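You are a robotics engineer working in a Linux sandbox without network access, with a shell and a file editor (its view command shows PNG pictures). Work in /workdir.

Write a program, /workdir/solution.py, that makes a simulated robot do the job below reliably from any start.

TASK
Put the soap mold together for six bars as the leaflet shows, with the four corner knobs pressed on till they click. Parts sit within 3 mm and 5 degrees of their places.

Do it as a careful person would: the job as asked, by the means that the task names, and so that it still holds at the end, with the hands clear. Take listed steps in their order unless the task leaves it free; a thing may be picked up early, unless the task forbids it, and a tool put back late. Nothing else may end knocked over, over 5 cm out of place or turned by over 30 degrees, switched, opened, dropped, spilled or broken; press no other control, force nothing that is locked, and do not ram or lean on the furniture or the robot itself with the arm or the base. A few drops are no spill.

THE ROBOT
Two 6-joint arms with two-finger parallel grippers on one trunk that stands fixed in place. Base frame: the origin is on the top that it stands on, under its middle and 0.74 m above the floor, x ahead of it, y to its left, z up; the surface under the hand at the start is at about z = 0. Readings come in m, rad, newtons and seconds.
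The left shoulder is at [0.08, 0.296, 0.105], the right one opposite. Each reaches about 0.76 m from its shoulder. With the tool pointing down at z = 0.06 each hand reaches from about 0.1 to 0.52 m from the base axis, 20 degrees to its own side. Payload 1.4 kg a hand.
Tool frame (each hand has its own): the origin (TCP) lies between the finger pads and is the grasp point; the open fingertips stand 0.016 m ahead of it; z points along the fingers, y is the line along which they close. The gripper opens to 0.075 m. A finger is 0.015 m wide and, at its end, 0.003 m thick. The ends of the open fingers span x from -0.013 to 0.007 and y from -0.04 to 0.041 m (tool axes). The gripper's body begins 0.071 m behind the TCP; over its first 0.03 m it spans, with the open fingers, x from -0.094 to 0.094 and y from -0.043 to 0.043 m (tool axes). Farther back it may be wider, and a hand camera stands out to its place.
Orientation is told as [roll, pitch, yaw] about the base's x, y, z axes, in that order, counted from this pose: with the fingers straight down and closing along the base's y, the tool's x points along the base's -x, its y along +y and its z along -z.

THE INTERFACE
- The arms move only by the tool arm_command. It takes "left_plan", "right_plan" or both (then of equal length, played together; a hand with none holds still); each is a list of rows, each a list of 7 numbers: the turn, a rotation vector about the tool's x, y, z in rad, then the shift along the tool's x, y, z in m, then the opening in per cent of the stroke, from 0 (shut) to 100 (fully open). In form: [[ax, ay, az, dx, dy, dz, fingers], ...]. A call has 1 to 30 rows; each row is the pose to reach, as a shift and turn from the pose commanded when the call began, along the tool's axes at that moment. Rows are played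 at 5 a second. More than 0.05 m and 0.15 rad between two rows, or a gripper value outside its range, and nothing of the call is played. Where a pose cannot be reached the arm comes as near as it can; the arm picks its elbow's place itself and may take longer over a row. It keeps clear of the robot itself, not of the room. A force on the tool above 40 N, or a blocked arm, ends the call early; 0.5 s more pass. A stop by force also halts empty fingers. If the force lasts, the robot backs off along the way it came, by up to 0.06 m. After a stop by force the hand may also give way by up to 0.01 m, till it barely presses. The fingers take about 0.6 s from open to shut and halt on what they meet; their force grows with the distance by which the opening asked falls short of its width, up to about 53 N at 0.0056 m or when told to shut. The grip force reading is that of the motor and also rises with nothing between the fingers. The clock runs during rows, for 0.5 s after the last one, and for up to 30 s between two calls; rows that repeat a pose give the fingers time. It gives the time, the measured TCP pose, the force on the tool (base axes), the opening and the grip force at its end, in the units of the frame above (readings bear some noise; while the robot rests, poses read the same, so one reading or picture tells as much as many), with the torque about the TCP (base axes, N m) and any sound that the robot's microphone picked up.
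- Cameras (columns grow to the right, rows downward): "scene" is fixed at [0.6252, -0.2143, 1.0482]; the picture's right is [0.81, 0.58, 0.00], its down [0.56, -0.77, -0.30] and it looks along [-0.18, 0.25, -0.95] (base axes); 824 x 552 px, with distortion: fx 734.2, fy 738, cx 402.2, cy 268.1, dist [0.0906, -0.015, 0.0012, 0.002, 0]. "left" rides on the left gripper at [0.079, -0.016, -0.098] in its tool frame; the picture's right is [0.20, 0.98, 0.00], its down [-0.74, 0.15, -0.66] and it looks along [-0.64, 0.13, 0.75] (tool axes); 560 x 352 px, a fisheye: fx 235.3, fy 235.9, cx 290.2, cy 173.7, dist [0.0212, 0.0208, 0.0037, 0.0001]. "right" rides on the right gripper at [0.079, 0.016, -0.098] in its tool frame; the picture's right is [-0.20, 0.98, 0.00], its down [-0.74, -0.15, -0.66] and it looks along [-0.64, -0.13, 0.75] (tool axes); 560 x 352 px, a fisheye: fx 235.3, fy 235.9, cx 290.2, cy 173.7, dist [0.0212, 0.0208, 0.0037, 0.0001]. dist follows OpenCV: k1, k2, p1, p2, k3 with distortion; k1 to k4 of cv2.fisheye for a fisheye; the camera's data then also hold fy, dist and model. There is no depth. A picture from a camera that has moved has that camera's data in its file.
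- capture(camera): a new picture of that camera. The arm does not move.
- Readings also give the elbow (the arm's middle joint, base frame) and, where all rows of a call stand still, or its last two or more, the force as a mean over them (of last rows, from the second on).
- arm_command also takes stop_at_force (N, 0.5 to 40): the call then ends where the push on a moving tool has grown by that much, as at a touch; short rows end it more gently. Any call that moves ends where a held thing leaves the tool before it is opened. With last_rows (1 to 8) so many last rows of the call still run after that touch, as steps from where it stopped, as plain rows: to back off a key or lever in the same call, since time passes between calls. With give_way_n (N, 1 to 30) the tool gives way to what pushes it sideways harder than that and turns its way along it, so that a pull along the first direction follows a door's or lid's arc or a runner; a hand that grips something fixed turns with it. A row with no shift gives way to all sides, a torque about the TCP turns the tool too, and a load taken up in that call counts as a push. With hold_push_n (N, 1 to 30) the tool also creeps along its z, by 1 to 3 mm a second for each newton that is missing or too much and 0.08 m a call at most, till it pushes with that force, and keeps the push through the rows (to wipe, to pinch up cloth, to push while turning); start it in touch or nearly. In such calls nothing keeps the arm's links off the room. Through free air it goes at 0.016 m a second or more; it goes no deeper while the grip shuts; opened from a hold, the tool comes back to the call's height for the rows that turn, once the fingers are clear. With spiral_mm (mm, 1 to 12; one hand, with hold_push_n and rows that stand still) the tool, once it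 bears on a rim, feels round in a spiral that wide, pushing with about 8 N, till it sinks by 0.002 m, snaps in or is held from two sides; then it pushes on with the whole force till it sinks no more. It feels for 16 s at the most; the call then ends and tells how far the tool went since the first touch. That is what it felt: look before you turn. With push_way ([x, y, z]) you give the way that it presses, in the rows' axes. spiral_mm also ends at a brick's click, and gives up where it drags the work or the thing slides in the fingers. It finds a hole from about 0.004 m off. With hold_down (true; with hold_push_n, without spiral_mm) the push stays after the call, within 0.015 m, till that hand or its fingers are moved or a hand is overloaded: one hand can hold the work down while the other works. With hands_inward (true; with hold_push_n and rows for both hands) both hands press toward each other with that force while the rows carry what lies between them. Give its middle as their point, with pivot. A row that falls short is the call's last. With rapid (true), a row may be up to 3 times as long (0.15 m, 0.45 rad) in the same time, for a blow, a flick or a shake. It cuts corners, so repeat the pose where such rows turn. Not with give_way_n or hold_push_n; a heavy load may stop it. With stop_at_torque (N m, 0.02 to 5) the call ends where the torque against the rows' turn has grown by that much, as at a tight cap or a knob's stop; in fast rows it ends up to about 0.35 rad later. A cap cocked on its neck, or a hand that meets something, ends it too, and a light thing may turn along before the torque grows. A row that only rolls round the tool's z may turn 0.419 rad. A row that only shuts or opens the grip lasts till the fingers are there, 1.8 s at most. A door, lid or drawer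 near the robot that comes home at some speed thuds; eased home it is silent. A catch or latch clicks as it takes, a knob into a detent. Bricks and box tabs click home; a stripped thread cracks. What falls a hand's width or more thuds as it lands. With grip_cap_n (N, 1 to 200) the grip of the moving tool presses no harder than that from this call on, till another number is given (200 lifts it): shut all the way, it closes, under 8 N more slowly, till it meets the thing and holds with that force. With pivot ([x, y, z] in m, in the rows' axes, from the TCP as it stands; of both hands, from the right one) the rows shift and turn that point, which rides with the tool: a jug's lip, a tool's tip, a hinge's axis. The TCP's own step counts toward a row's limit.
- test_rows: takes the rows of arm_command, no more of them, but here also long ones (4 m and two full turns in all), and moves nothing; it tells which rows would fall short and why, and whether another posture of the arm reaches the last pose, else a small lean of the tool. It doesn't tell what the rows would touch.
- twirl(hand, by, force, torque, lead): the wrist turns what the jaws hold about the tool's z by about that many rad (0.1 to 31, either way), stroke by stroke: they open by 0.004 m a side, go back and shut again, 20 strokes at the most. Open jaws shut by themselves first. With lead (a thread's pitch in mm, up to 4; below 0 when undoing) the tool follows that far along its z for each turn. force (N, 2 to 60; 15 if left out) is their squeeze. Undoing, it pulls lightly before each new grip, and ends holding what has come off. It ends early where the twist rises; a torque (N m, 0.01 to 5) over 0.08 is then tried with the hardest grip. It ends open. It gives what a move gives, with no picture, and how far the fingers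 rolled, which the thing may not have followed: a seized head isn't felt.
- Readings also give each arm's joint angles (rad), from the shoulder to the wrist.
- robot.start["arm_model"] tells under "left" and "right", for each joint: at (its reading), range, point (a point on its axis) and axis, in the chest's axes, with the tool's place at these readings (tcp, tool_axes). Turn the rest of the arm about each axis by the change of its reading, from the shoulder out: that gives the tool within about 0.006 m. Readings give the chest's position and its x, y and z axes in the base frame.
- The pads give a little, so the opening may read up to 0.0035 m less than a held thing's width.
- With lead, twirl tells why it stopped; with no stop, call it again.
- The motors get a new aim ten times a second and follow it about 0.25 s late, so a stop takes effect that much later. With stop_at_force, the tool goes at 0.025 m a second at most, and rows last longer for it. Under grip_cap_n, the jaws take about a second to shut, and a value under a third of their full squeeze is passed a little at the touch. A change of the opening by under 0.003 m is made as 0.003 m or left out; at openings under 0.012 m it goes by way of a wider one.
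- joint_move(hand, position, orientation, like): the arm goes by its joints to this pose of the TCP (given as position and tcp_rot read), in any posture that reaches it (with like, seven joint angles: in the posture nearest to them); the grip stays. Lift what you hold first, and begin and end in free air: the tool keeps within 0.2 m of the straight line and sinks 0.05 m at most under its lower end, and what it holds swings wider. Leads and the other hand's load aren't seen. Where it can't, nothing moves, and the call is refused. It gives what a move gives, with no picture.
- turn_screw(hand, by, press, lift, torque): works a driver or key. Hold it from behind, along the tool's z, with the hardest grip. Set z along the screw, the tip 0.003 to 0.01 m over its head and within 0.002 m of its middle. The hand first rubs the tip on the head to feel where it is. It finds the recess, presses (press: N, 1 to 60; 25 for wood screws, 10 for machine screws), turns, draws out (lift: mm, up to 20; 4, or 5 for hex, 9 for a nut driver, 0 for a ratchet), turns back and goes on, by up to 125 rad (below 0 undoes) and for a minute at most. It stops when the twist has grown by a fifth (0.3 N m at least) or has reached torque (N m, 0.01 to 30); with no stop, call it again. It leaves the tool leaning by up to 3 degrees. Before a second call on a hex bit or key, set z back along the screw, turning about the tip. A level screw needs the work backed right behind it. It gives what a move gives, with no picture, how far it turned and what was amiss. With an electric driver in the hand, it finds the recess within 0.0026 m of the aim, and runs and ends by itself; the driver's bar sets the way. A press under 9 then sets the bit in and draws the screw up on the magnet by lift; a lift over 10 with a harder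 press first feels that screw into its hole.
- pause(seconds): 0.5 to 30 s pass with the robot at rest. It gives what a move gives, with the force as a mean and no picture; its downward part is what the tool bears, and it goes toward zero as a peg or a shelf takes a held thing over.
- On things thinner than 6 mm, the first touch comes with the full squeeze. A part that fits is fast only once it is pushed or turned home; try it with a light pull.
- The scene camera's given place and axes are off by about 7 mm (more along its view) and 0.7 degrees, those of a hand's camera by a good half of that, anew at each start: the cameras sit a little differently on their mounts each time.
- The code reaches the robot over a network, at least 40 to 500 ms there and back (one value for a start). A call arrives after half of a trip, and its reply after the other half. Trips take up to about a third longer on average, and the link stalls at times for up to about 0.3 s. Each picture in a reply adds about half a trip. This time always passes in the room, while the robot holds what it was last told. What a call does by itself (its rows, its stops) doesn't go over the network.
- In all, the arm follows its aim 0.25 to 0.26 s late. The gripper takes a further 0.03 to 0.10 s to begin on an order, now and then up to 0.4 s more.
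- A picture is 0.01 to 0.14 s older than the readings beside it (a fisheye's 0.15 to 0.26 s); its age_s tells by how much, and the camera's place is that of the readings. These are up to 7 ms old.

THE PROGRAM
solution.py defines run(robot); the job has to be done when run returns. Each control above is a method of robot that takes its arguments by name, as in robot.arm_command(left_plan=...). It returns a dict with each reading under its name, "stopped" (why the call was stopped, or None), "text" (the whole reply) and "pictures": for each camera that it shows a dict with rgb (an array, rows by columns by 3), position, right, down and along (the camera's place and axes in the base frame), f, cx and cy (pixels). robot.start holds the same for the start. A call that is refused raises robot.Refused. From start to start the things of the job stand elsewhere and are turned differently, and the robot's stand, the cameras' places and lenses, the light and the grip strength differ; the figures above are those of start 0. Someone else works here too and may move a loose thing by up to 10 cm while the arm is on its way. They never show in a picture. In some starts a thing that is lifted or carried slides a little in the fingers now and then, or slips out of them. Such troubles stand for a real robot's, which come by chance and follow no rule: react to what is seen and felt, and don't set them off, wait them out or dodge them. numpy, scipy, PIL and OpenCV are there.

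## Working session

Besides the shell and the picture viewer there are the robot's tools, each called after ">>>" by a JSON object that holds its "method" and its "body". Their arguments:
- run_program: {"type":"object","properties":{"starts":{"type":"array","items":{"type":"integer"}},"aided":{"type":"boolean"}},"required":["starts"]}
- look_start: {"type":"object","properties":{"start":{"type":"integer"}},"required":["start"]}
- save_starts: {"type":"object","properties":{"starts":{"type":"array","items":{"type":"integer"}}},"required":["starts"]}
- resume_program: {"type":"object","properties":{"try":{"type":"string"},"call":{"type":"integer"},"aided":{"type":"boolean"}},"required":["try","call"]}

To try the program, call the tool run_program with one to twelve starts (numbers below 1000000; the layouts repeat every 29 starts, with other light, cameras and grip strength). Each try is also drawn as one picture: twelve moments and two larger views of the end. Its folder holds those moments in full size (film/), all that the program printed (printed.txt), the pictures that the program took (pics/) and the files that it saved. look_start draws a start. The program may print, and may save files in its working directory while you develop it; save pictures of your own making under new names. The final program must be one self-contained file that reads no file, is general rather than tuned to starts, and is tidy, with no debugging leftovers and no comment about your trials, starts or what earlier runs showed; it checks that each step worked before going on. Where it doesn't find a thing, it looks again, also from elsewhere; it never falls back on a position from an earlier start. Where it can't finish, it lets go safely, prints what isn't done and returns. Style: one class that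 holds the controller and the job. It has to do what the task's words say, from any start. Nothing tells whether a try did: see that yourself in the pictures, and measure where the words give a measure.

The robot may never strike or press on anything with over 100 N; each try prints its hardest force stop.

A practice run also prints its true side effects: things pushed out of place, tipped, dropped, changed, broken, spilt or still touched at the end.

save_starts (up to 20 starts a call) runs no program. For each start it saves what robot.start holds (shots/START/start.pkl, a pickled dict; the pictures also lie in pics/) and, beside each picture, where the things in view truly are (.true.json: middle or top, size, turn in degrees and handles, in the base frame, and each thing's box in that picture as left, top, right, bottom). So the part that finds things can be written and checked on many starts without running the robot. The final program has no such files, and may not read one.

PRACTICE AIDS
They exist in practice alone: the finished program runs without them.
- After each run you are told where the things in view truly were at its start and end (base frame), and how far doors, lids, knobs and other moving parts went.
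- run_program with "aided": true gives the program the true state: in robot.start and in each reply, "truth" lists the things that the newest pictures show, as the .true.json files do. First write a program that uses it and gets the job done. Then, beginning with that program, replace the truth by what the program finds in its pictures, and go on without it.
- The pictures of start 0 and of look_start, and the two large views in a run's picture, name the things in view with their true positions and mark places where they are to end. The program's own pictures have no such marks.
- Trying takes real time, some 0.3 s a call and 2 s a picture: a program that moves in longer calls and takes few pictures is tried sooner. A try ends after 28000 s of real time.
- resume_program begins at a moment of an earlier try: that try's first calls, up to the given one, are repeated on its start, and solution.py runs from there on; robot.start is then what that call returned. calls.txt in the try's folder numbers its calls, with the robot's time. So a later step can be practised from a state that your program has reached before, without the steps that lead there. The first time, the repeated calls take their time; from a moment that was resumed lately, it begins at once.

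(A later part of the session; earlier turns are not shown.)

```bash
cd /workdir; python3 -c "
import json,pickle,numpy as np
for i in range(32):
    t=json.load(open(f'shots/{i}/pics/000_scene.true.json'))['things']
    s=pickle.load(open(f'shots/{i}/start.pkl','rb'))
    print('START',i,'L',s['left_position'],'R',s['right_position'],'cam',s['pictures']['scene']['position'], s['pictures']['scene']['f'])
    d={}
    for x in t: d.setdefault(x['name'],[]).append(x)
    for n,l in d.items():
        print('   ',n,' | '.join(f\"{x['centre'][0]:.3f},{x['centre'][1]:.3f},{x['centre'][2]:.3f} y{x.get('yaw',999):.0f}\"+(f\" t{x['tilt']}\" if x.get('tilt') else '') if 'centre' in x else str(x) for x in l))
" > dev/truth_table.txt;  grep -E "START|base|long divider|knob|leaflet" dev/truth_table.txt | tail -n +11 | cut -c1-190; cut -c1-22 dev/truth_table.txt | grep -v START | sed 's/[-0-9.,]//g' | sort | uniq -c
```

```text
START 2 L [0.1873, 0.6294, 0.1101] R [0.3989, -0.2966, 0.1192] cam [0.1024 0.1829 1.0887] 741.4
    soap mold base 0.320,0.205,0.042 y-1
    long divider 0.478,-0.105,0.035 y-91
    corner knob 0.310,0.580,0.019 y-180 | 0.328,0.495,0.019 y-90 | 0.308,0.372,0.019 y5 | 0.353,0.352,0.015 y112 t35
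START 3 L [0.3881, 0.2205, 0.1253] R [0.399, -0.2961, 0.1168] cam [ 0.3022 -0.2787  1.0507] 693.6
    soap mold base 0.486,0.030,0.042 y-173
    long divider 0.751,0.157,0.035 y12
    corner knob 0.094,0.158,0.009 y162 | 0.101,0.077,0.014 y-115 t30 | 0.122,0.009,0.019 y-9 | 0.309,0.028,0.019 y0
    soap mold leaflet 0.521,0.348,0.133 y0
START 4 L [0.3885, 0.2202, 0.1256] R [0.3966, -0.2961, 0.1196] cam [ 0.5106 -0.2767  1.066 ] 741.4
    soap mold base 0.539,0.015,0.042 y-109
    long divider 0.775,0.168,0.035 y0
    corner knob 0.347,0.076,0.016 y-94 t39 | 0.350,0.172,0.014 y63 t29 | 0.203,0.035,0.019 y-15 | 0.103,0.157,0.015 y-118 t36
    soap mold leaflet 0.455,0.339,0.133 y-2
START 5 L [0.2993, 0.2424, 0.1305] R [0.3976, -0.2961, 0.1268] cam [ 0.7141 -0.314   1.3715] 741.4
    soap mold base 0.500,0.048,0.042 y-160
    long divider 0.761,0.166,0.035 y2
    corner knob 0.160,0.035,0.019 y-56 | 0.237,0.033,0.019 y63 | 0.104,0.048,0.019 y-55 | 0.301,0.031,0.019 y10
    soap mold leaflet 0.444,0.349,0.133 y1
START 6 L [0.3028, 0.2418, 0.1241] R [0.3975, -0.2963, 0.1177] cam [ 0.4331 -0.3518  1.023 ] 741.4
    soap mold base 0.517,0.041,0.042 y123
    long divider 0.793,0.164,0.035 y-5
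    corner knob 0.195,0.046,0.019 y-15 | 0.109,0.034,0.015 y91 t32 | 0.265,0.031,0.019 y3 | 0.359,0.214,0.014 y-83 t85
    soap mold leaflet 0.455,0.347,0.133 y-1
START 7 L [0.3879, 0.2205, 0.1268] R [0.3953, -0.2965, 0.1243] cam [ 0.544  -0.3522  1.0493] 741.4
    soap mold base 0.503,0.014,0.042 y-4
    long divider 0.779,0.174,0.035 y1
    corner knob 0.105,0.070,0.019 y153 | 0.217,0.028,0.019 y-48 | 0.121,0.220,0.014 y178 t26 | 0.350,0.002,0.009 y22
    soap mold leaflet 0.487,0.348,0.133 y1
START 8 L [0.3876, 0.2206, 0.1498] R [0.3989, -0.2971, 0.1214] cam [ 0.5787 -0.2583  1.072 ] 741.4
    soap mold base 0.501,0.086,0.042 y145
    long divider 0.769,0.167,0.035 y2
    corner knob 0.111,0.184,0.019 y-99 | 0.111,0.126,0.019 y156 | 0.199,0.062,0.019 y-160 | 0.124,0.053,0.019 y152
    soap mold leaflet 0.521,0.349,0.133 y0
START 9 L [0.3047, 0.297, 0.2923] R [0.3982, -0.2964, 0.1299] cam [ 0.5563 -0.1866  1.0551] 722.4
    soap mold base 0.494,0.001,0.042 y-112
    long divider 0.765,0.181,0.035 y0
    corner knob 0.126,-0.007,0.019 y-67 | 0.093,0.047,0.014 y84 t85 | 0.113,0.143,0.019 y-32 | 0.349,0.154,0.015 y-1 t30
    soap mold leaflet 0.492,0.344,0.133 y1
START 10 L [0.3888, 0.2202, 0.1241] R [0.3978, -0.2962, 0.1116] cam [ 0.6517 -0.3036  1.0362] 741.4
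    soap mold base 0.506,-0.011,0.042 y168
    long divider 0.775,0.158,0.035 y-3
    corner knob 0.101,0.002,0.014 y13 t29 | 0.350,0.184,0.014 y43 t28 | 0.137,0.220,0.015 y87 t36 | 0.331,-0.011,0.019 y58
    soap mold leaflet 0.395,0.349,0.133 y-1
START 11 L [0.3891, 0.2202, 0.1237] R [0.3987, -0.2965, 0.1171] cam [ 0.7247 -0.2613  1.0151] 637.6
    soap mold base 0.454,0.086,0.042 y101
    long divider 0.777,0.161,0.035 y-11
    corner knob 0.153,0.028,0.019 y0 | 0.099,0.109,0.014 y26 t28 | 0.257,0.028,0.019 y0 | 0.309,0.028,0.019 y0
    soap mold leaflet 0.488,0.352,0.133 y0
START 12 L [0.3867, 0.2201, 0.1473] R [0.3987, -0.2965, 0.1195] cam [ 0.4743 -0.1965  1.0979] 741.4
    soap mold base 0.485,-0.003,0.042 y120
    long divider 0.777,0.170,0.035 y3
    corner knob 0.118,0.088,0.019 y108 | 0.205,0.058,0.019 y-160 | 0.095,0.176,0.009 y26 | 0.309,0.028,0.019 y0
    soap mold leaflet 0.502,0.343,0.133 y-3
START 13 L [0.3876, 0.2203, 0.1243] R [0.3977, -0.2967, 0.1171] cam [ 0.1992 -0.2372  1.0268] 741.4
    soap mold base 0.480,0.008,0.042 y-106
    long divider 0.736,0.167,0.035 y9
    corner knob 0.117,0.181,0.019 y-150 | 0.249,0.036,0.019 y72 | 0.090,0.079,0.014 y-87 t85 | 0.348,-0.007,0.015 y71 t34
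    soap mold leaflet 0.500,0.343,0.133 y0
START 14 L [0.3871, 0.2203, 0.1242] R [0.3983, -0.2967, 0.1175] cam [ 0.2219 -0.3539  1.3602] 741.4
    soap mold base 0.516,0.002,0.042 y92
    long divider 0.743,0.177,0.035 y-3
    corner knob 0.142,0.055,0.019 y89 | 0.101,-0.001,0.015 y-45 t30 | 0.208,0.031,0.019 y1 | 0.349,0.052,0.015 y85 t30
    soap mold leaflet 0.479,0.348,0.133 y0
START 15 L [0.2991, 0.243, 0.1314] R [0.3976, -0.2962, 0.1298] cam [ 0.4806 -0.2719  1.0414] 741.4
    soap mold base 0.493,0.009,0.042 y-179
    long divider 0.770,0.171,0.035 y-4
    corner knob 0.121,0.054,0.019 y92 | 0.205,0.028,0.019 y0 | 0.257,0.028,0.019 y0 | 0.309,0.028,0.019 y0
    soap mold leaflet 0.404,0.347,0.133 y2
START 16 L [0.3886, 0.2202, 0.124] R [0.3981, -0.2964, 0.1173] cam [ 0.6096 -0.211   1.0472] 737.2
    soap mold base 0.515,0.082,0.042 y-2
    long divider 0.767,0.169,0.035 y-2
    corner knob 0.139,0.036,0.019 y137 | 0.115,0.094,0.019 y82 | 0.257,0.028,0.019 y0 | 0.362,0.018,0.014 y115 t85
    soap mold leaflet 0.474,0.342,0.133 y-2
START 17 L [0.3887, 0.2197, 0.1244] R [0.3952, -0.2967, 0.1252] cam [ 0.4599 -0.3481  1.0199] 741.4
    soap mold base 0.503,0.065,0.042 y90
    long divider 0.748,0.179,0.035 y-2
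    corner knob 0.100,0.117,0.015 y163 t36 | 0.128,0.003,0.019 y-27 | 0.321,0.020,0.019 y-88 | 0.361,0.120,0.014 y107 t90
    soap mold leaflet 0.497,0.347,0.133 y0
START 18 L [0.3876, 0.2206, 0.1294] R [0.3986, -0.297, 0.1189] cam [ 0.9934 -0.2891  0.8895] 625.1
    soap mold base 0.505,0.035,0.042 y-111
    long divider 0.790,0.168,0.035 y-2
    corner knob 0.101,0.082,0.015 y26 t33 | 0.202,0.058,0.019 y-100 | 0.171,0.221,0.015 y-104 t33 | 0.257,0.037,0.019 y-171
    soap mold leaflet 0.584,0.343,0.133 y1
START 19 L [0.3843, 0.2215, 0.1441] R [0.3987, -0.2968, 0.1186] cam [ 0.2781 -0.2445  1.0309] 741.4
    soap mold base 0.505,0.094,0.042 y170
    long divider 0.793,0.181,0.035 y1
    corner knob 0.134,0.056,0.019 y-69 | 0.350,0.208,0.014 y14 t28 | 0.220,0.023,0.019 y-90 | 0.309,0.028,0.019 y0
    soap mold leaflet 0.529,0.347,0.133 y0
START 20 L [0.3833, 0.2216, 0.13] R [0.3953, -0.2961, 0.1236] cam [ 0.4968 -0.3757  1.0615] 741.4
    soap mold base 0.514,0.101,0.042 y-170
    long divider 0.802,0.166,0.035 y-8
    corner knob 0.124,0.063,0.019 y-138 | 0.175,0.033,0.019 y-9 | 0.112,0.209,0.019 y-82 | 0.348,0.079,0.009 y-71
    soap mold leaflet 0.500,0.343,0.133 y0
START 21 L [0.2991, 0.2432, 0.13] R [0.3992, -0.2962, 0.1013] cam [ 0.3208 -0.3163  1.0666] 741.4
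    soap mold base 0.503,0.062,0.042 y57
    long divider 0.781,0.162,0.035 y-8
    corner knob 0.218,0.045,0.019 y-80 | 0.118,0.215,0.014 y-67 t32 | 0.123,0.016,0.015 y121 t33 | 0.330,0.032,0.019 y2
    soap mold leaflet 0.489,0.341,0.133 y0
START 22 L [0.1873, 0.6301, 0.1114] R [0.399, -0.2963, 0.1192] cam [ 0.0045 -0.0768  1.0611] 682.6
    soap mold base 0.331,0.217,0.042 y20
    long divider 0.475,-0.106,0.035 y-90
    corner knob 0.379,0.585,0.019 y-70 | 0.295,0.614,0.014 y176 t85 | 0.352,0.506,0.019 y71 | 0.310,0.367,0.019 y-13
START 23 L [0.3886, 0.2195, 0.1218] R [0.3976, -0.2969, 0.1156] cam [ 0.4239 -0.4546  1.3434] 741.4
    soap mold base 0.492,0.102,0.042 y-13
    long divider 0.750,0.167,0.035 y5
    corner knob 0.130,0.003,0.019 y109 | 0.205,0.028,0.019 y0 | 0.113,0.085,0.019 y24 | 0.309,0.028,0.019 y0
    soap mold leaflet 0.501,0.345,0.133 y-1
START 24 L [0.3879, 0.2204, 0.1139] R [0.3985, -0.2966, 0.1191] cam [ 0.4346 -0.321   1.0614] 741.4
    soap mold base 0.497,0.051,0.042 y-14
    long divider 0.784,0.159,0.035 y-1
    corner knob 0.121,0.023,0.019 y162 | 0.101,0.171,0.014 y-155 t32 | 0.285,0.041,0.019 y0 | 0.329,-0.011,0.019 y-119
    soap mold leaflet 0.524,0.344,0.133 y-2
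START 25 L [0.1895, 0.6298, 0.111] R [0.3983, -0.2964, 0.1191] cam [0.0946 0.3112 1.0947] 741.4
    soap mold base 0.423,0.220,0.042 y-92
    long divider 0.472,-0.081,0.035 y-87
    corner knob 0.437,0.598,0.015 y-63 t34 | 0.337,0.535,0.019 y-29 | 0.328,0.443,0.019 y-90 | 0.328,0.391,0.019 y-90
START 26 L [0.3894, 0.2202, 0.1186] R [0.4006, -0.2961, 0.1178] cam [ 0.5802 -0.2837  1.0496] 741.4
    soap mold base 0.501,0.080,0.042 y-17
    long divider 0.787,0.180,0.035 y-3
    corner knob 0.101,0.125,0.015 y1 t29 | 0.205,0.028,0.019 y0 | 0.257,0.028,0.019 y0 | 0.361,0.092,0.014 y-83 t90
    soap mold leaflet 0.525,0.348,0.133 y-1
START 27 L [0.3893, 0.2206, 0.1203] R [0.4001, -0.2964, 0.1164] cam [ 0.7606 -0.2215  1.0127] 717.5
    soap mold base 0.504,0.017,0.042 y-111
    long divider 0.762,0.180,0.035 y3
    corner knob 0.206,0.223,0.014 y171 t28 | 0.125,0.012,0.019 y84 | 0.102,0.100,0.015 y71 t35 | 0.333,0.012,0.019 y150
    soap mold leaflet 0.516,0.349,0.133 y-1
START 28 L [0.3881, 0.22, 0.1275] R [0.3973, -0.2966, 0.1213] cam [ 0.7637 -0.3827  1.3834] 741.4
    soap mold base 0.515,0.019,0.042 y105
    long divider 0.760,0.161,0.035 y12
    corner knob 0.336,-0.008,0.019 y155 | 0.209,0.028,0.019 y-1 | 0.354,0.127,0.015 y24 t39 | 0.160,0.222,0.015 y-95 t33
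    soap mold leaflet 0.495,0.343,0.133 y0
START 29 L [0.3867, 0.2207, 0.1354] R [0.3985, -0.2961, 0.1194] cam [ 0.2587 -0.2266  1.0281] 741.4
    soap mold base 0.538,-0.007,0.042 y-95
    long divider 0.773,0.170,0.035 y2
    corner knob 0.145,-0.006,0.019 y118 | 0.200,0.025,0.019 y-4 | 0.117,0.109,0.019 y144 | 0.352,0.142,0.015 y154 t36
    soap mold leaflet 0.491,0.348,0.133 y0
START 30 L [0.3894, 0.2201, 0.1287] R [0.3972, -0.296, 0.1226] cam [ 0.9927 -0.5193  0.7732] 741.4
    soap mold base 0.506,0.084,0.042 y-62
    long divider 0.772,0.160,0.035 y-3
    corner knob 0.165,0.222,0.015 y2 t29 | 0.153,-0.011,0.019 y-68 | 0.337,0.031,0.019 y-60 | 0.191,0.050,0.019 y-138
    soap mold leaflet 0.472,0.345,0.133 y0
START 31 L [0.1874, 0.6293, 0.1098] R [0.3985, -0.2966, 0.1189] cam [0.0678 0.1167 1.0793] 741.4
    soap mold base 0.320,0.205,0.042 y-1
    long divider 0.478,-0.105,0.035 y-91
    corner knob 0.310,0.580,0.019 y-180 | 0.328,0.495,0.019 y-90 | 0.308,0.372,0.019 y5 | 0.353,0.352,0.015 y112 t35
     32     corner knob 
     32     cross divider 
     32     long divider 
     32     long mold wall 
     32     parts board 
     32     short mold wall 
     32     soap mold base 
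     28     soap mold leaflet 
      4     teal washcloth 
```

```bash
cd /workdir; python3 -c "
import cv2, numpy as np
L=[22,25,30,18]
ims=[cv2.imread(f'shots/{i}/pics/000_scene.png') for i in L]
cv2.imwrite(f'dev/m.png',np.vstack([np.hstack(ims[:2]),np.hstack(ims[2:])]))
im=cv2.imread('shots/2/pics/000_scene.png')[0:180,110:470]
cv2.imwrite('dev/leaf.png',cv2.resize(im,None,fx=4.5,fy=4.5,interpolation=cv2.INTER_CUBIC))
"; cat shots/2/pics/000_scene.true.json; grep -E "START|board" dev/truth_table.txt | cut -c1-80 | paste - - | awk '{print $2, $(NF-4),$(NF-3),$(NF-1),$NF}'
```

```text
{"time_s": 0.0, "things": [{"name": "soap mold base", "centre": [0.32, 0.205, 0.042], "size": [0.22, 0.152, 0.083], "yaw": -1.0, "tilt": 0, "foot_top_z": [0.0, 0.083], "box": [297, 207, 417, 371]}, {"name": "long mold wall", "centre": [0.338, -0.102, 0.035], "size": [0.166, 0.006, 0.05], "yaw": -91.0, "tilt": 0, "foot_top_z": [0.01, 0.06], "box": [504, 232, 625, 257]}, {"name": "short mold wall", "centre": [0.438, 0.547, 0.035], "size": [0.098, 0.006, 0.05], "yaw": 0.0, "tilt": 0, "foot_top_z": [0.01, 0.06], "box": [99, 201, 120, 276]}, {"name": "cross divider", "centre": [0.438, 0.443, 0.045], "size": [0.118, 0.004, 0.07], "yaw": 0.0, "tilt": 0, "foot_top_z": [0.01, 0.08], "box": [172, 186, 192, 268]}, {"name": "long mold wall", "centre": [0.408, -0.103, 0.035], "size": [0.166, 0.006, 0.05], "yaw": -91.0, "tilt": 0, "foot_top_z": [0.01, 0.06], "box": [497, 185, 616, 212]}, {"name": "short mold wall", "centre": [0.438, 0.495, 0.035], "size": [0.098, 0.006, 0.05], "yaw": 0.0, "tilt": 0, "foot_top_z": [0.01, 0.06], "box": [136, 196, 156, 271]}, {"name": "cross divider", "centre": [0.438, 0.391, 0.045], "size": [0.118, 0.004, 0.07], "yaw": 0.0, "tilt": 0, "foot_top_z": [0.01, 0.08], "box":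 [209, 181, 228, 263]}, {"name": "long divider", "centre": [0.478, -0.105, 0.035], "size": [0.186, 0.004, 0.05], "yaw": -91.0, "tilt": 0, "foot_top_z": [0.01, 0.06], "box": [487, 140, 614, 168]}, {"name": "corner knob", "centre": [0.31, 0.58, 0.019], "size": [0.029, 0.029, 0.017], "yaw": -180.0, "tilt": 0, "foot_top_z": [0.01, 0.027], "box": [83, 321, 108, 342]}, {"name": "corner knob", "centre": [0.328, 0.495, 0.019], "size": [0.029, 0.029, 0.017], "yaw": -90.0, "tilt": 0, "foot_top_z": [0.01, 0.027], "box": [144, 300, 168, 321]}, {"name": "corner knob", "centre": [0.308, 0.372, 0.019], "size": [0.029, 0.029, 0.017], "yaw": 5.0, "tilt": 0, "foot_top_z": [0.01, 0.027], "box": [232, 301, 254, 323]}, {"name": "corner knob", "centre": [0.353, 0.352, 0.015], "size": [0.029, 0.029, 0.017], "yaw": 112.0, "tilt": 35, "foot_top_z": [-0.003, 0.032], "box": [243, 270, 266, 291]}, {"name": "teal washcloth", "centre": [0.355, -0.28, 0.023], "corners": [[0.46, -0.244, 0.028], [0.237, -0.262, 0.011], [0.226, -0.307, 0.003], [0.463, -0.302, 0.005]], "top_z": 0.061, "own_corners": [[0.35, -0.289, 0.003], [0.463, -0.302, 0.005], [0.404, -0.333, 0.036], [0.226, -0.307, 0.003]], "lies_open": 0.26, "box": [631, 150, 729, 306]}, {"name": "parts board", "centre": [0.403, -0.103, 0.012], "size": [0.23, 0.24, 0.024], "yaw": -91.0, "tilt": 0, "foot_top_z": [0.0, 0.024], "box": [465, 125, 643, 296]}, {"name": "parts board", "centre": [0.393, 0.475, 0.012], "size": [0.23, 0.24, 0.024], "yaw": -90.0, "tilt": 0, "foot_top_z": [0.0, 0.024], "box": [83, 178, 256, 360]}]}0 0.225,0.089,0.012 y-4 0.776,0.095,0.012 y2
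1 0.225,0.093,0.012 y0 0.768,0.085,0.012 y-3
2 0.403,-0.103,0.012 y-91 0.393,0.475,0.012 y-90
3 0.225,0.093,0.012 y0 0.766,0.084,0.012 y12
4 0.225,0.093,0.012 y0 0.775,0.093,0.012 y0
5 -0.3 parts 0.207,0.080,0.012 y10
6 -0.3 parts 0.229,0.094,0.012 y3
7 0.215,0.086,0.012 y-1 0.780,0.099,0.012 y1
8 0.219,0.101,0.012 y-4 0.771,0.092,0.012 y2
9 -0.18 parts 0.225,0.093,0.012 y0
10 0.225,0.093,0.012 y0 0.771,0.083,0.012 y-3
11 0.225,0.093,0.012 y0 0.763,0.087,0.012 y-11
12 0.225,0.093,0.012 y0 0.781,0.095,0.012 y3
13 0.225,0.093,0.012 y0 0.748,0.093,0.012 y9
14 0.225,0.093,0.012 y0 0.739,0.103,0.012 y-3
15 -0.2 parts 0.225,0.093,0.012 y0
16 0.225,0.093,0.012 y0 0.764,0.094,0.012 y-2
17 0.227,0.075,0.012 y5 0.745,0.104,0.012 y-2
18 0.225,0.093,0.012 y0 0.788,0.093,0.012 y-2
19 0.225,0.093,0.012 y0 0.794,0.106,0.012 y1
20 0.205,0.094,0.012 y-9 0.792,0.092,0.012 y-8
21 -0.31 parts 0.243,0.094,0.012 y2
22 0.400,-0.107,0.012 y-90 0.393,0.475,0.012 y-90
23 0.225,0.093,0.012 y0 0.756,0.092,0.012 y5
24 0.225,0.093,0.012 y0 0.783,0.084,0.012 y-1
25 0.397,-0.084,0.012 y-87 0.393,0.475,0.012 y-90
26 0.225,0.093,0.012 y0 0.782,0.105,0.012 y-3
27 0.225,0.093,0.012 y0 0.766,0.105,0.012 y3
28 0.231,0.093,0.012 y-1 0.776,0.088,0.012 y12
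29 0.225,0.089,0.012 y-4 0.776,0.095,0.012 y2
30 0.225,0.093,0.012 y0 0.768,0.085,0.012 y-3
31 0.403,-0.103,0.012 y-91 0.393,0.475,0.012 y-90
```

View /workdir/dev/m.png

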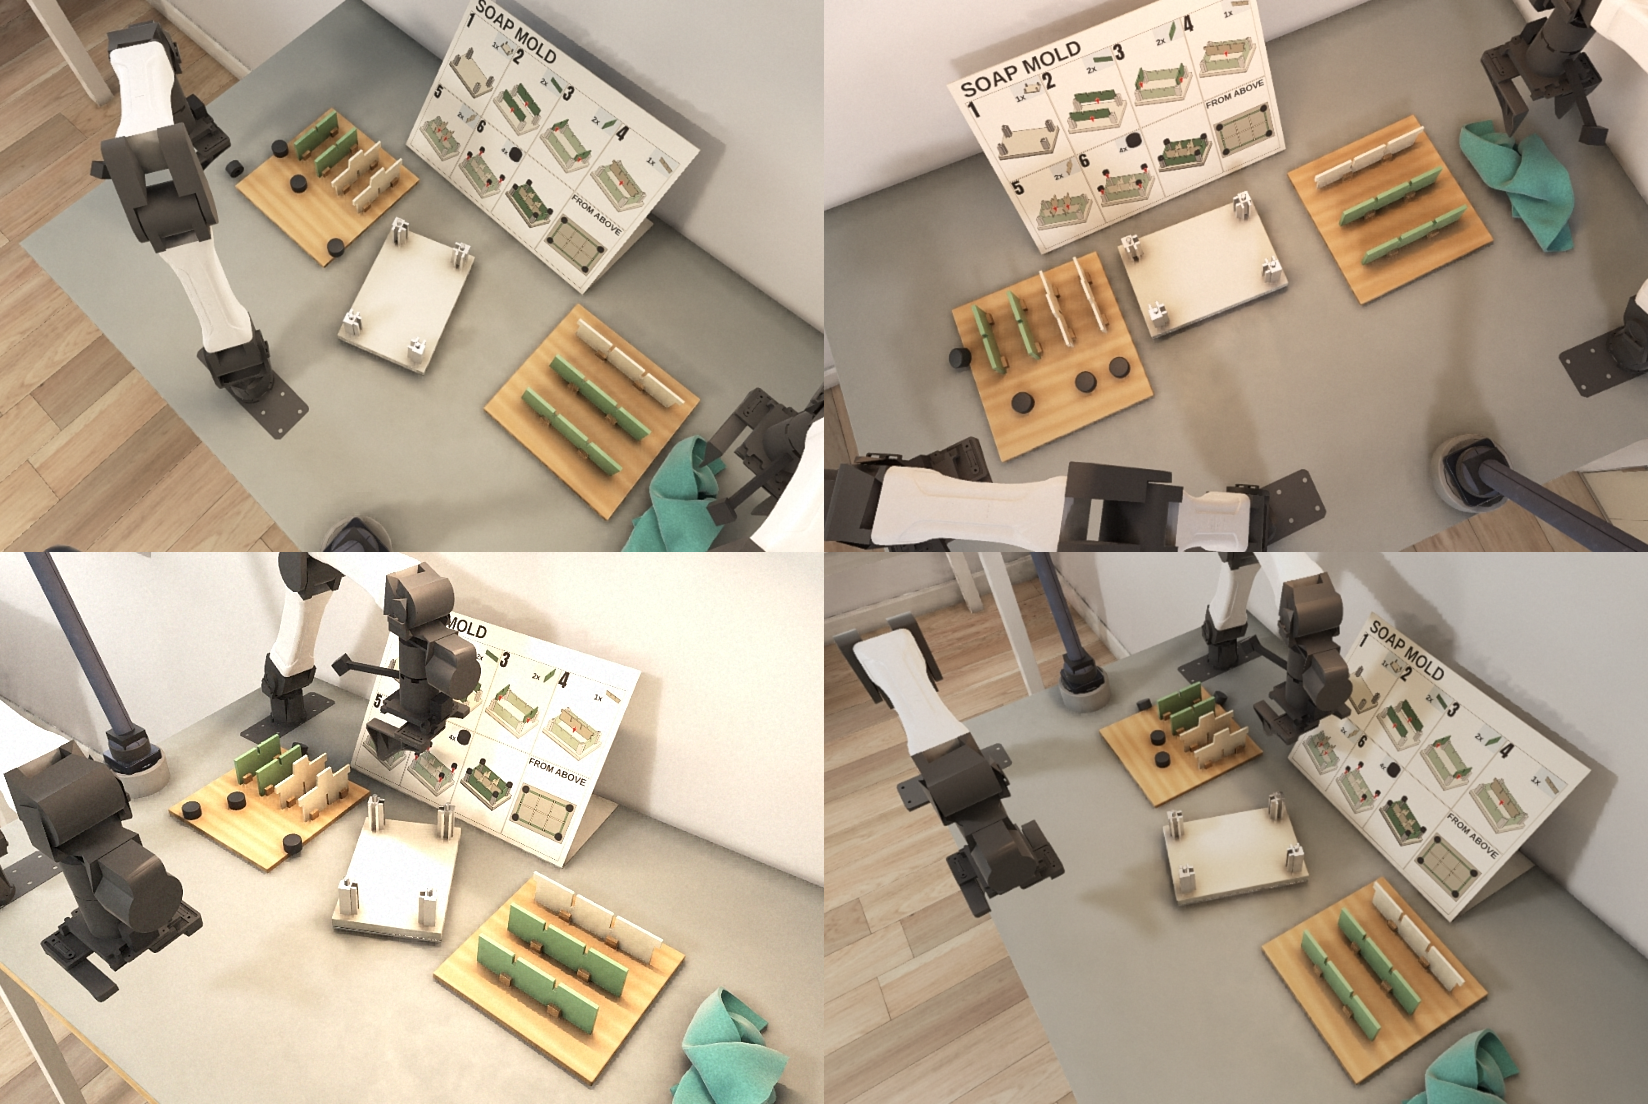

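View /workdir/dev/leaf.png

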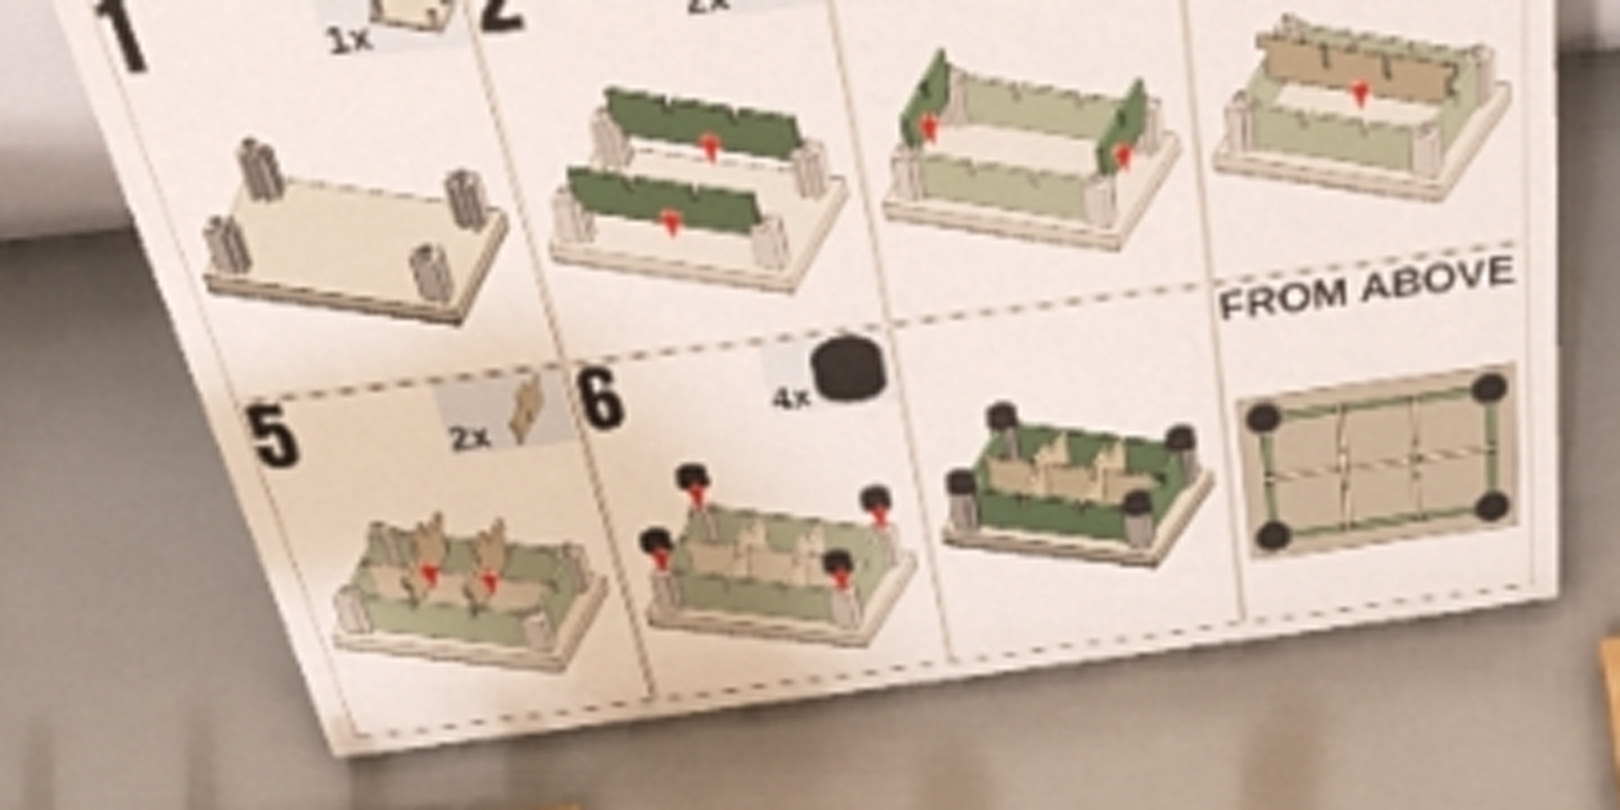

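>>> {"method": "look_start", "body": {"start": 2}}

```text
clock: 0.0
left_position: [0.1873, 0.6294, 0.1101]
left_tcp_rot: [0.017, 0.005, 0.002]
left_force: [0.2, 0.3, -0.1]
left_moment: [0.01, 0.03, 0.0]
left_finger_gap: 0.075
left_grip_force: 0.0
left_joint angles: [-1.086, 0.372, 0.0, 1.443, 1.312, 1.585, -1.084]
left_elbow: [0.114, 0.403, 0.3509]
right_position: [0.3989, -0.2966, 0.1192]
right_tcp_rot: [0.005, 0.031, -0.002]
right_force: [0.9, 1.1, -0.7]
right_moment: [0.0, -0.02, -0.01]
right_finger_gap: 0.075
right_grip_force: 0.1
right_joint angles: [0.007, 0.466, 0.0, 1.278, 1.429, 1.566, 0.007]
right_elbow: [0.199, -0.299, 0.3411]
chest position: [0.0, -0.0001, 0.1049]
chest axes: [[1.0, 0.0, 0.0], [0.0, 1.0, 0.0], [0.0, 0.0, 1.0]]
pictures: runs/003_start2/pics/000_scene.png, runs/003_start2/pics/000_right.png, runs/003_start2/pics/000_left.png
```

```bash
cd /workdir; cat > dev/kin.py <<'EOF'
import numpy as np
from scipy.spatial.transform import Rotation as Rot
DOWN=np.diag([-1.,1.,-1.])
def rot(v): return Rot.from_rotvec(v).as_matrix()
def rotvec(R): return Rot.from_matrix(R).as_rotvec()
def T_(R=np.eye(3),p=(0,0,0)):
    T=np.eye(4);T[:3,:3]=R;T[:3,3]=p;return T
def inv(T): return T_(T[:3,:3].T,-T[:3,:3].T@T[:3,3])
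def rpy2R(r): return Rot.from_euler('xyz',r).as_matrix()@DOWN
def R2rpy(R): return Rot.from_matrix(R@DOWN).as_euler('xyz')
def poe(m,q,chest):
    T=np.eye(4)
    for a,p,ax,qq in zip(m['at'],m['point'],m['axis'],q):
        ax=np.array(ax);p=np.array(p)
        if not ax.any(): continue
        R=rot(ax/np.linalg.norm(ax)*(qq-a)); T=T@T_(R,p-R@p)
    return T_(p=chest)@T@T_(np.array(m['tool_axes']).T,m['tcp'])
EOF
python3 - <<'EOF'
import sys; sys.path.insert(0,'dev')
from kin import *
import pickle
np.set_printoptions(precision=4,suppress=True,linewidth=160)
for i in [0,2,5,9]:
  s=pickle.load(open(f'shots/{i}/start.pkl','rb'))
  for h in ['left','right']:
    m=s['arm_model'][h]
    # zero configuration
    q0=[0,0,0,0,0,np.pi/2,0]
    T=np.eye(4);P=[];A=[]
    for a,p,ax,qq in zip(m['at'],m['point'],m['axis'],q0):
        ax=np.array(ax);p=np.array(p)
        if not ax.any(): continue
        P.append(T[:3,:3]@p+T[:3,3]);A.append(T[:3,:3]@ax)
        R=rot(ax/np.linalg.norm(ax)*(qq-a)); T=T@T_(R,p-R@p)
    if i in (0,9):
        print(i,h);print(np.hstack([P,A]));print(poe(m,q0,[0,0,0])[:3])
    c=s['pictures'][h]
    Tt=T_(rpy2R(s[h+'_tcp_rot']),s[h+'_position'])
    Tc=T_(np.array([c['right'],c['down'],c['along']]).T,c['position'])
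    print('cam in tool',(inv(Tt)@Tc)[:3].T.ravel(),c['f'],c['fy'],c['cx'],c['cy'],c['dist'])
EOF
```

```text
0 left
[[ 0.06    0.3    -0.0409  0.      0.     -1.    ]
 [ 0.08    0.2999  0.      0.0001  1.      0.    ]
 [ 0.08    0.3     0.264   0.0001  1.      0.    ]
 [ 0.02    0.3     0.509   0.0001  1.      0.    ]
 [-0.0195  0.3     0.5829 -1.      0.0001  0.    ]
 [ 0.02    0.3     0.6182 -0.0001  0.     -1.    ]]
[[ 1.      0.0001  0.0001  0.0639]
 [-0.0001  1.     -0.      0.3   ]
 [-0.0001  0.      1.      0.7492]]
cam in tool [ 0.203   0.9792 -0.0018 -0.738   0.1518 -0.6575 -0.6435  0.1348  0.7534  0.079  -0.0164 -0.0983] 235.3 235.9 290.2 173.7 [0.0212 0.0208 0.0037 0.0001]
0 right
[[ 0.06   -0.3    -0.0409  0.      0.      1.    ]
 [ 0.08   -0.2999  0.     -0.      1.      0.    ]
 [ 0.08   -0.3     0.2641 -0.      1.      0.    ]
 [ 0.02   -0.2999  0.509  -0.      1.     -0.    ]
 [-0.0196 -0.3     0.5831  1.      0.      0.    ]
 [ 0.02   -0.3     0.6184 -0.0001  0.0001  1.    ]]
[[ 1.0001 -0.     -0.0001  0.064 ]
 [ 0.      1.      0.0001 -0.3   ]
 [ 0.0001 -0.0001  1.      0.7494]]
cam in tool [-0.2033  0.9791 -0.0031 -0.738  -0.1552 -0.6567 -0.6435 -0.1312  0.7542  0.0786  0.0164 -0.0978] 235.3 235.9 290.2 173.7 [0.0212 0.0208 0.0037 0.0001]
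cam in tool [ 0.2039  0.979  -0.0013 -0.7395  0.1531 -0.6555 -0.6415  0.1346  0.7552  0.078  -0.0165 -0.0983] 235.3 235.9 290.2 173.7 [0.0212 0.0208 0.0037 0.0001]
cam in tool [-0.2003  0.9797  0.0006 -0.7393 -0.1508 -0.6562 -0.6428 -0.1318  0.7546  0.0786  0.0164 -0.0977] 235.3 235.9 290.2 173.7 [0.0212 0.0208 0.0037 0.0001]
cam in tool [ 0.2022  0.9794  0.0012 -0.7389  0.1533 -0.6562 -0.6428  0.1318  0.7546  0.0787 -0.0165 -0.0983] 235.3 235.9 290.2 173.7 [0.0212 0.0208 0.0037 0.0001]
cam in tool [-0.2026  0.9792  0.0007 -0.7388 -0.1524 -0.6563 -0.6427 -0.1336  0.7544  0.0786  0.0165 -0.0979] 235.3 235.9 290.2 173.7 [0.0212 0.0208 0.0037 0.0001]
9 left
[[ 0.06    0.3    -0.0409  0.      0.     -1.    ]
 [ 0.08    0.3     0.     -0.0001  1.      0.    ]
 [ 0.08    0.3     0.2641 -0.0001  1.     -0.    ]
 [ 0.0199  0.2999  0.5091 -0.0001  1.     -0.    ]
 [-0.0195  0.3     0.5831 -1.     -0.0001 -0.    ]
 [ 0.0199  0.3     0.6184  0.0001  0.0001 -1.    ]]
[[ 1.     -0.0002 -0.0001  0.0639]
 [ 0.0002  1.     -0.0001  0.3   ]
 [ 0.0001  0.      1.      0.7494]]
cam in tool [ 0.2017  0.9794  0.0016 -0.7385  0.1531 -0.6566 -0.6434  0.1313  0.7542  0.0787 -0.0163 -0.0984] 235.3 235.9 290.2 173.7 [0.0212 0.0208 0.0037 0.0001]
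9 right
[[ 0.06   -0.3    -0.0409  0.      0.      1.    ]
 [ 0.08   -0.2999  0.      0.      1.      0.    ]
 [ 0.08   -0.3     0.264   0.      1.     -0.    ]
 [ 0.0201 -0.3     0.509   0.      1.     -0.    ]
 [-0.0194 -0.3     0.583   1.     -0.     -0.0001]
 [ 0.02   -0.3     0.6182  0.0001  0.0001  1.    ]]
[[ 1.      0.      0.0001  0.064 ]
 [-0.      1.      0.0001 -0.3   ]
 [-0.0001  0.      1.      0.7493]]
cam in tool [-0.2031  0.9792  0.0008 -0.7391 -0.1528 -0.656  -0.6422 -0.1338  0.7547  0.0786  0.0165 -0.098 ] 235.3 235.9 290.2 173.7 [0.0212 0.0208 0.0037 0.0001]
```

```bash
cd /workdir; cat >> dev/kin.py <<'EOF'
def Rx(a): c,s=np.cos(a),np.sin(a); return np.array([[1,0,0],[0,c,-s],[0,s,c]])
def Ry(a): c,s=np.cos(a),np.sin(a); return np.array([[c,0,s],[0,1,0],[-s,0,c]])
def Rz(a): c,s=np.cos(a),np.sin(a); return np.array([[c,-s,0],[s,c,0],[0,0,1]])
SIDE={'left':1,'right':-1}
def canon(h,q):
    s=-SIDE[h]; return np.array([s*q[0],q[1],q[3],q[4],s*(q[5]-np.pi/2),s*q[6]])
def uncanon(h,a):
    s=-SIDE[h]; return [s*a[0],a[1],0,a[2],a[3],s*a[4]+np.pi/2,s*a[5]]
LO=np.array([-2.58,-1.535,0.035,-1.535,-1.535,-2.059]);HI=np.array([2.58,2.059,3.054,1.535,1.535,2.059])
def frames(h,a):
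    F=[];T=T_(Rz(a[0]),(0.06,0.3*SIDE[h],0.105));F.append(T)
    for R,p in ((Ry(a[1]),(0.02,0,0)),(Ry(a[2]),(0,0,0.264)),(Ry(a[3]),(-0.06,0,0.245)),(Rx(a[4]),(0,0,0.074)),(Rz(a[5]),(0,0,0.0353))):
        T=T@T_(R,p);F.append(T)
    F.append(T@T_(p=(0.044,0,0.131)));return F
def fk(h,a): return frames(h,a)[-1]
def ik(h,T):
    R=T[:3,:3];w=T[:3,3]-0.1663*R[:,2]-0.044*R[:,0]-np.array([0.06,0.3*SIDE[h],0.105])
    a1=np.arctan2(w[1],w[0]);M=Rz(-a1)@R
    a5=-np.arcsin(np.clip(M[1,2],-1,1));p=np.arctan2(M[0,2],M[2,2])%(2*np.pi);a6=np.arctan2(M[1,0],M[1,1])
    r=np.hypot(w[0],w[1])-0.02-0.074*np.sin(p);z=w[2]-0.074*np.cos(p)
    l1,l2,off=0.264,np.hypot(0.245,0.06),np.arctan2(0.06,0.245)
    d=np.hypot(r,z);c=(d*d-l1*l1-l2*l2)/(2*l1*l2)
    if abs(c)>1: return None
    e=np.arccos(c);a2=np.arctan2(r,z)-np.arctan2(l2*np.sin(e),l1+l2*np.cos(e));a3=e+off
    return np.array([a1,a2,a3,p-a2-a3,a5,a6])
def ok(a,m=0.05): return a is not None and (a>LO+m).all() and (a<HI-m).all() and a[2]>0.24+0.25
def tool(p,yaw,tilt=0,lean=0): return T_(Rz(yaw)@Ry(-tilt)@Rx(lean)@DOWN,p)
EOF
python3 - <<'EOF'
import sys; sys.path.insert(0,'dev')
from kin import *
import pickle,json
np.set_printoptions(precision=3,suppress=True,linewidth=160)
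s=pickle.load(open(f'shots/2/start.pkl','rb'))
for h in SIDE:
    a=canon(h,s[h+'_joint angles']);T=fk(h,a);print(T[:3,3],s[h+'_position'],R2rpy(T[:3,:3]),s[h+'_tcp_rot'],ik(h,T)-a)
# feasible tilts for long parts
for i in [0,1,3,11,19,20]:
    t=json.load(open(f'shots/{i}/pics/000_scene.true.json'))['things']
    for x in t:
        if x['name'] in('long mold wall','long divider'):
            y=np.radians(x['yaw']);u=np.array([np.cos(y),np.sin(y),0]);c=np.array(x['centre'])
            out=[]
            for h in SIDE:
              for sft in (-0.07,-0.05,-0.03,0):
                p=c+u*sft;p[2]=0.05
                f=[tl for tl in range(0,95,2) if ok(ik(h,tool(p,y,np.radians(tl)))) and ok(ik(h,tool(p+[0,0,0.03],y,np.radians(tl))))]
                out.append(f"{h[0]}{sft}:{f[0] if f else '--'}")
            print(i,c[:2],' '.join(out))
# max radius vs tilt
for z in (0.05,0.08,0.13,0.16):
    print(z,[(tl,max([round(r,2) for r in np.arange(0.1,0.9,0.01) if ok(ik('left',tool((0.06+r,0.3,z),0,np.radians(tl))))] or [0]).__float__()) for tl in range(-20,71,10)])
EOF
```

```text
[0.187 0.63  0.11 ] [0.1873, 0.6294, 0.1101] [0.02  0.006 0.002] [0.017, 0.005, 0.002] [ 0.  0.  0.  0. -0.  0.]
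[ 0.399 -0.297  0.119] [0.3989, -0.2966, 0.1192] [ 0.005  0.031 -0.   ] [0.005, 0.031, -0.002] [-0.  0. -0.  0.  0. -0.]
0 [0.779 0.03 ] l-0.07:68 l-0.05:74 l-0.03:80 l0:-- r-0.07:76 r-0.05:84 r-0.03:-- r0:--
0 [0.776 0.1  ] l-0.07:58 l-0.05:62 l-0.03:68 l0:78 r-0.07:-- r-0.05:-- r-0.03:-- r0:--
0 [0.773 0.17 ] l-0.07:50 l-0.05:56 l-0.03:60 l0:70 r-0.07:-- r-0.05:-- r-0.03:-- r0:--
1 [0.765 0.02 ] l-0.07:62 l-0.05:68 l-0.03:74 l0:88 r-0.07:74 r-0.05:80 r-0.03:92 r0:--
1 [0.768 0.09 ] l-0.07:54 l-0.05:60 l-0.03:66 l0:74 r-0.07:-- r-0.05:-- r-0.03:-- r0:--
1 [0.772 0.16 ] l-0.07:50 l-0.05:56 l-0.03:60 l0:70 r-0.07:-- r-0.05:-- r-0.03:-- r0:--
3 [0.78 0.02] l-0.07:80 l-0.05:88 l-0.03:-- l0:-- r-0.07:68 r-0.05:74 r-0.03:84 r0:--
3 [0.765 0.088] l-0.07:62 l-0.05:66 l-0.03:72 l0:82 r-0.07:76 r-0.05:86 r-0.03:-- r0:--
3 [0.751 0.157] l-0.07:50 l-0.05:54 l-0.03:60 l0:68 r-0.07:-- r-0.05:-- r-0.03:-- r0:--
11 [0.75  0.024] l-0.07:56 l-0.05:60 l-0.03:66 l0:76 r-0.07:78 r-0.05:86 r-0.03:-- r0:--
11 [0.764 0.092] l-0.07:52 l-0.05:56 l-0.03:62 l0:72 r-0.07:-- r-0.05:-- r-0.03:-- r0:--
11 [0.777 0.161] l-0.07:50 l-0.05:56 l-0.03:60 l0:70 r-0.07:-- r-0.05:-- r-0.03:-- r0:--
19 [0.795 0.041] l-0.07:70 l-0.05:76 l-0.03:86 l0:-- r-0.07:88 r-0.05:-- r-0.03:-- r0:--
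19 [0.794 0.111] l-0.07:60 l-0.05:66 l-0.03:72 l0:86 r-0.07:-- r-0.05:-- r-0.03:-- r0:--
19 [0.793 0.181] l-0.07:54 l-0.05:60 l-0.03:66 l0:76 r-0.07:-- r-0.05:-- r-0.03:-- r0:--
20 [0.784 0.028] l-0.07:64 l-0.05:70 l-0.03:78 l0:-- r-0.07:-- r-0.05:-- r-0.03:-- r0:--
20 [0.793 0.097] l-0.07:58 l-0.05:64 l-0.03:70 l0:84 r-0.07:-- r-0.05:-- r-0.03:-- r0:--
20 [0.802 0.166] l-0.07:56 l-0.05:62 l-0.03:68 l0:80 r-0.07:-- r-0.05:-- r-0.03:-- r0:--
0.05 [(-20, 0.31), (-10, 0.38), (0, 0.44), (10, 0.49), (20, 0.53), (30, 0.58), (40, 0.62), (50, 0.67), (60, 0.7), (70, 0.73)]
0.08 [(-20, 0.26), (-10, 0.34), (0, 0.42), (10, 0.48), (20, 0.52), (30, 0.57), (40, 0.61), (50, 0.66), (60, 0.7), (70, 0.73)]
0.13 [(-20, 0.0), (-10, 0.23), (0, 0.36), (10, 0.44), (20, 0.49), (30, 0.54), (40, 0.59), (50, 0.64), (60, 0.68), (70, 0.72)]
0.16 [(-20, 0.0), (-10, 0.0), (0, 0.28), (10, 0.4), (20, 0.47), (30, 0.52), (40, 0.57), (50, 0.62), (60, 0.67), (70, 0.71)]
```

```bash
cd /workdir; cat > dev/ex1.py <<'EOF'
import pickle, os, sys, time
def run(robot):
    print(os.getcwd(), os.listdir('.'), os.path.exists('/workdir/dev/kin.py'), [m for m in dir(robot) if not m.startswith('_')])
    log=[]
    def go(h,T):
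        a=ik(h,T)
        print('go',T[:3,3],a,ok(a))
        if not ok(a,0.0): return
        try:
            r=robot.joint_move(hand=h,position=T[:3,3].tolist(),orientation=R2rpy(T[:3,:3]).tolist(),like=[float(x) for x in uncanon(h,a)])
        except robot.Refused as e:
            print('refused',e);return
        if not log: print(r['text'])
        print(' t',r['clock'],'err',np.array(r[h+'_position'])-T[:3,3],'dq',canon(h,r[h+'_joint angles'])-a,r[h+'_force'],r['stopped'])
        c=robot.capture(camera=h)
        if not log: print(c['text'],c.keys())
        log.append((h,T,r,c))
    np.set_printoptions(precision=4,suppress=True,linewidth=160)
    d=np.radians
    L='left'
    go(L,tool((0.25,0.55,0.18),d(30),d(25)))
    go(L,tool((0.40,0.50,0.18),d(0),d(25)))
    go(L,tool((0.42,0.46,0.125),d(0),d(15)))
    go(L,tool((0.40,0.40,0.125),d(70),d(0)))
    go(L,tool((0.36,0.22,0.20),d(0),d(25)))
    go(L,tool((0.33,0.205,0.13),d(0),d(0)))
    go(L,tool((0.30,0.205,0.12),d(0),d(0)))
    go(L,tool((0.30,0.26,0.11),d(0),d(-10)))
    go(L,tool((0.33,0.26,0.11),d(0),d(-20)))
    go(L,tool((0.27,0.26,0.11),d(0),d(0)))
    go(L,tool((0.27,0.20,0.11),d(-45),d(0)))
    go(L,tool((0.32,0.18,0.11),d(-90),d(0)))
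    go(L,tool((0.40,0.15,0.11),d(-90),d(0)))
    go(L,tool((0.36,0.205,0.11),d(0),d(20)))
    go(L,tool((0.36,0.3,0.2),d(0),d(30)))
    R='right'
    go(R,tool((0.36,-0.2,0.18),d(20),d(25)))
    go(R,tool((0.40,-0.10,0.11),d(0),d(10)))
    go(R,tool((0.47,-0.10,0.10),d(0),d(20)))
    go(R,tool((0.36,-0.10,0.10),d(80),d(10)))
    r=robot.arm_command(right_plan=[[0,0,0,0,0,-0.01,0]]*4)
    print(r['text'],r.keys(),r['pictures'].keys())
    log.append((R,None,r,r))
    pickle.dump(log,open('log.pkl','wb'))
EOF
cat dev/kin.py dev/ex1.py > solution.py
```

```text
(no output)
```

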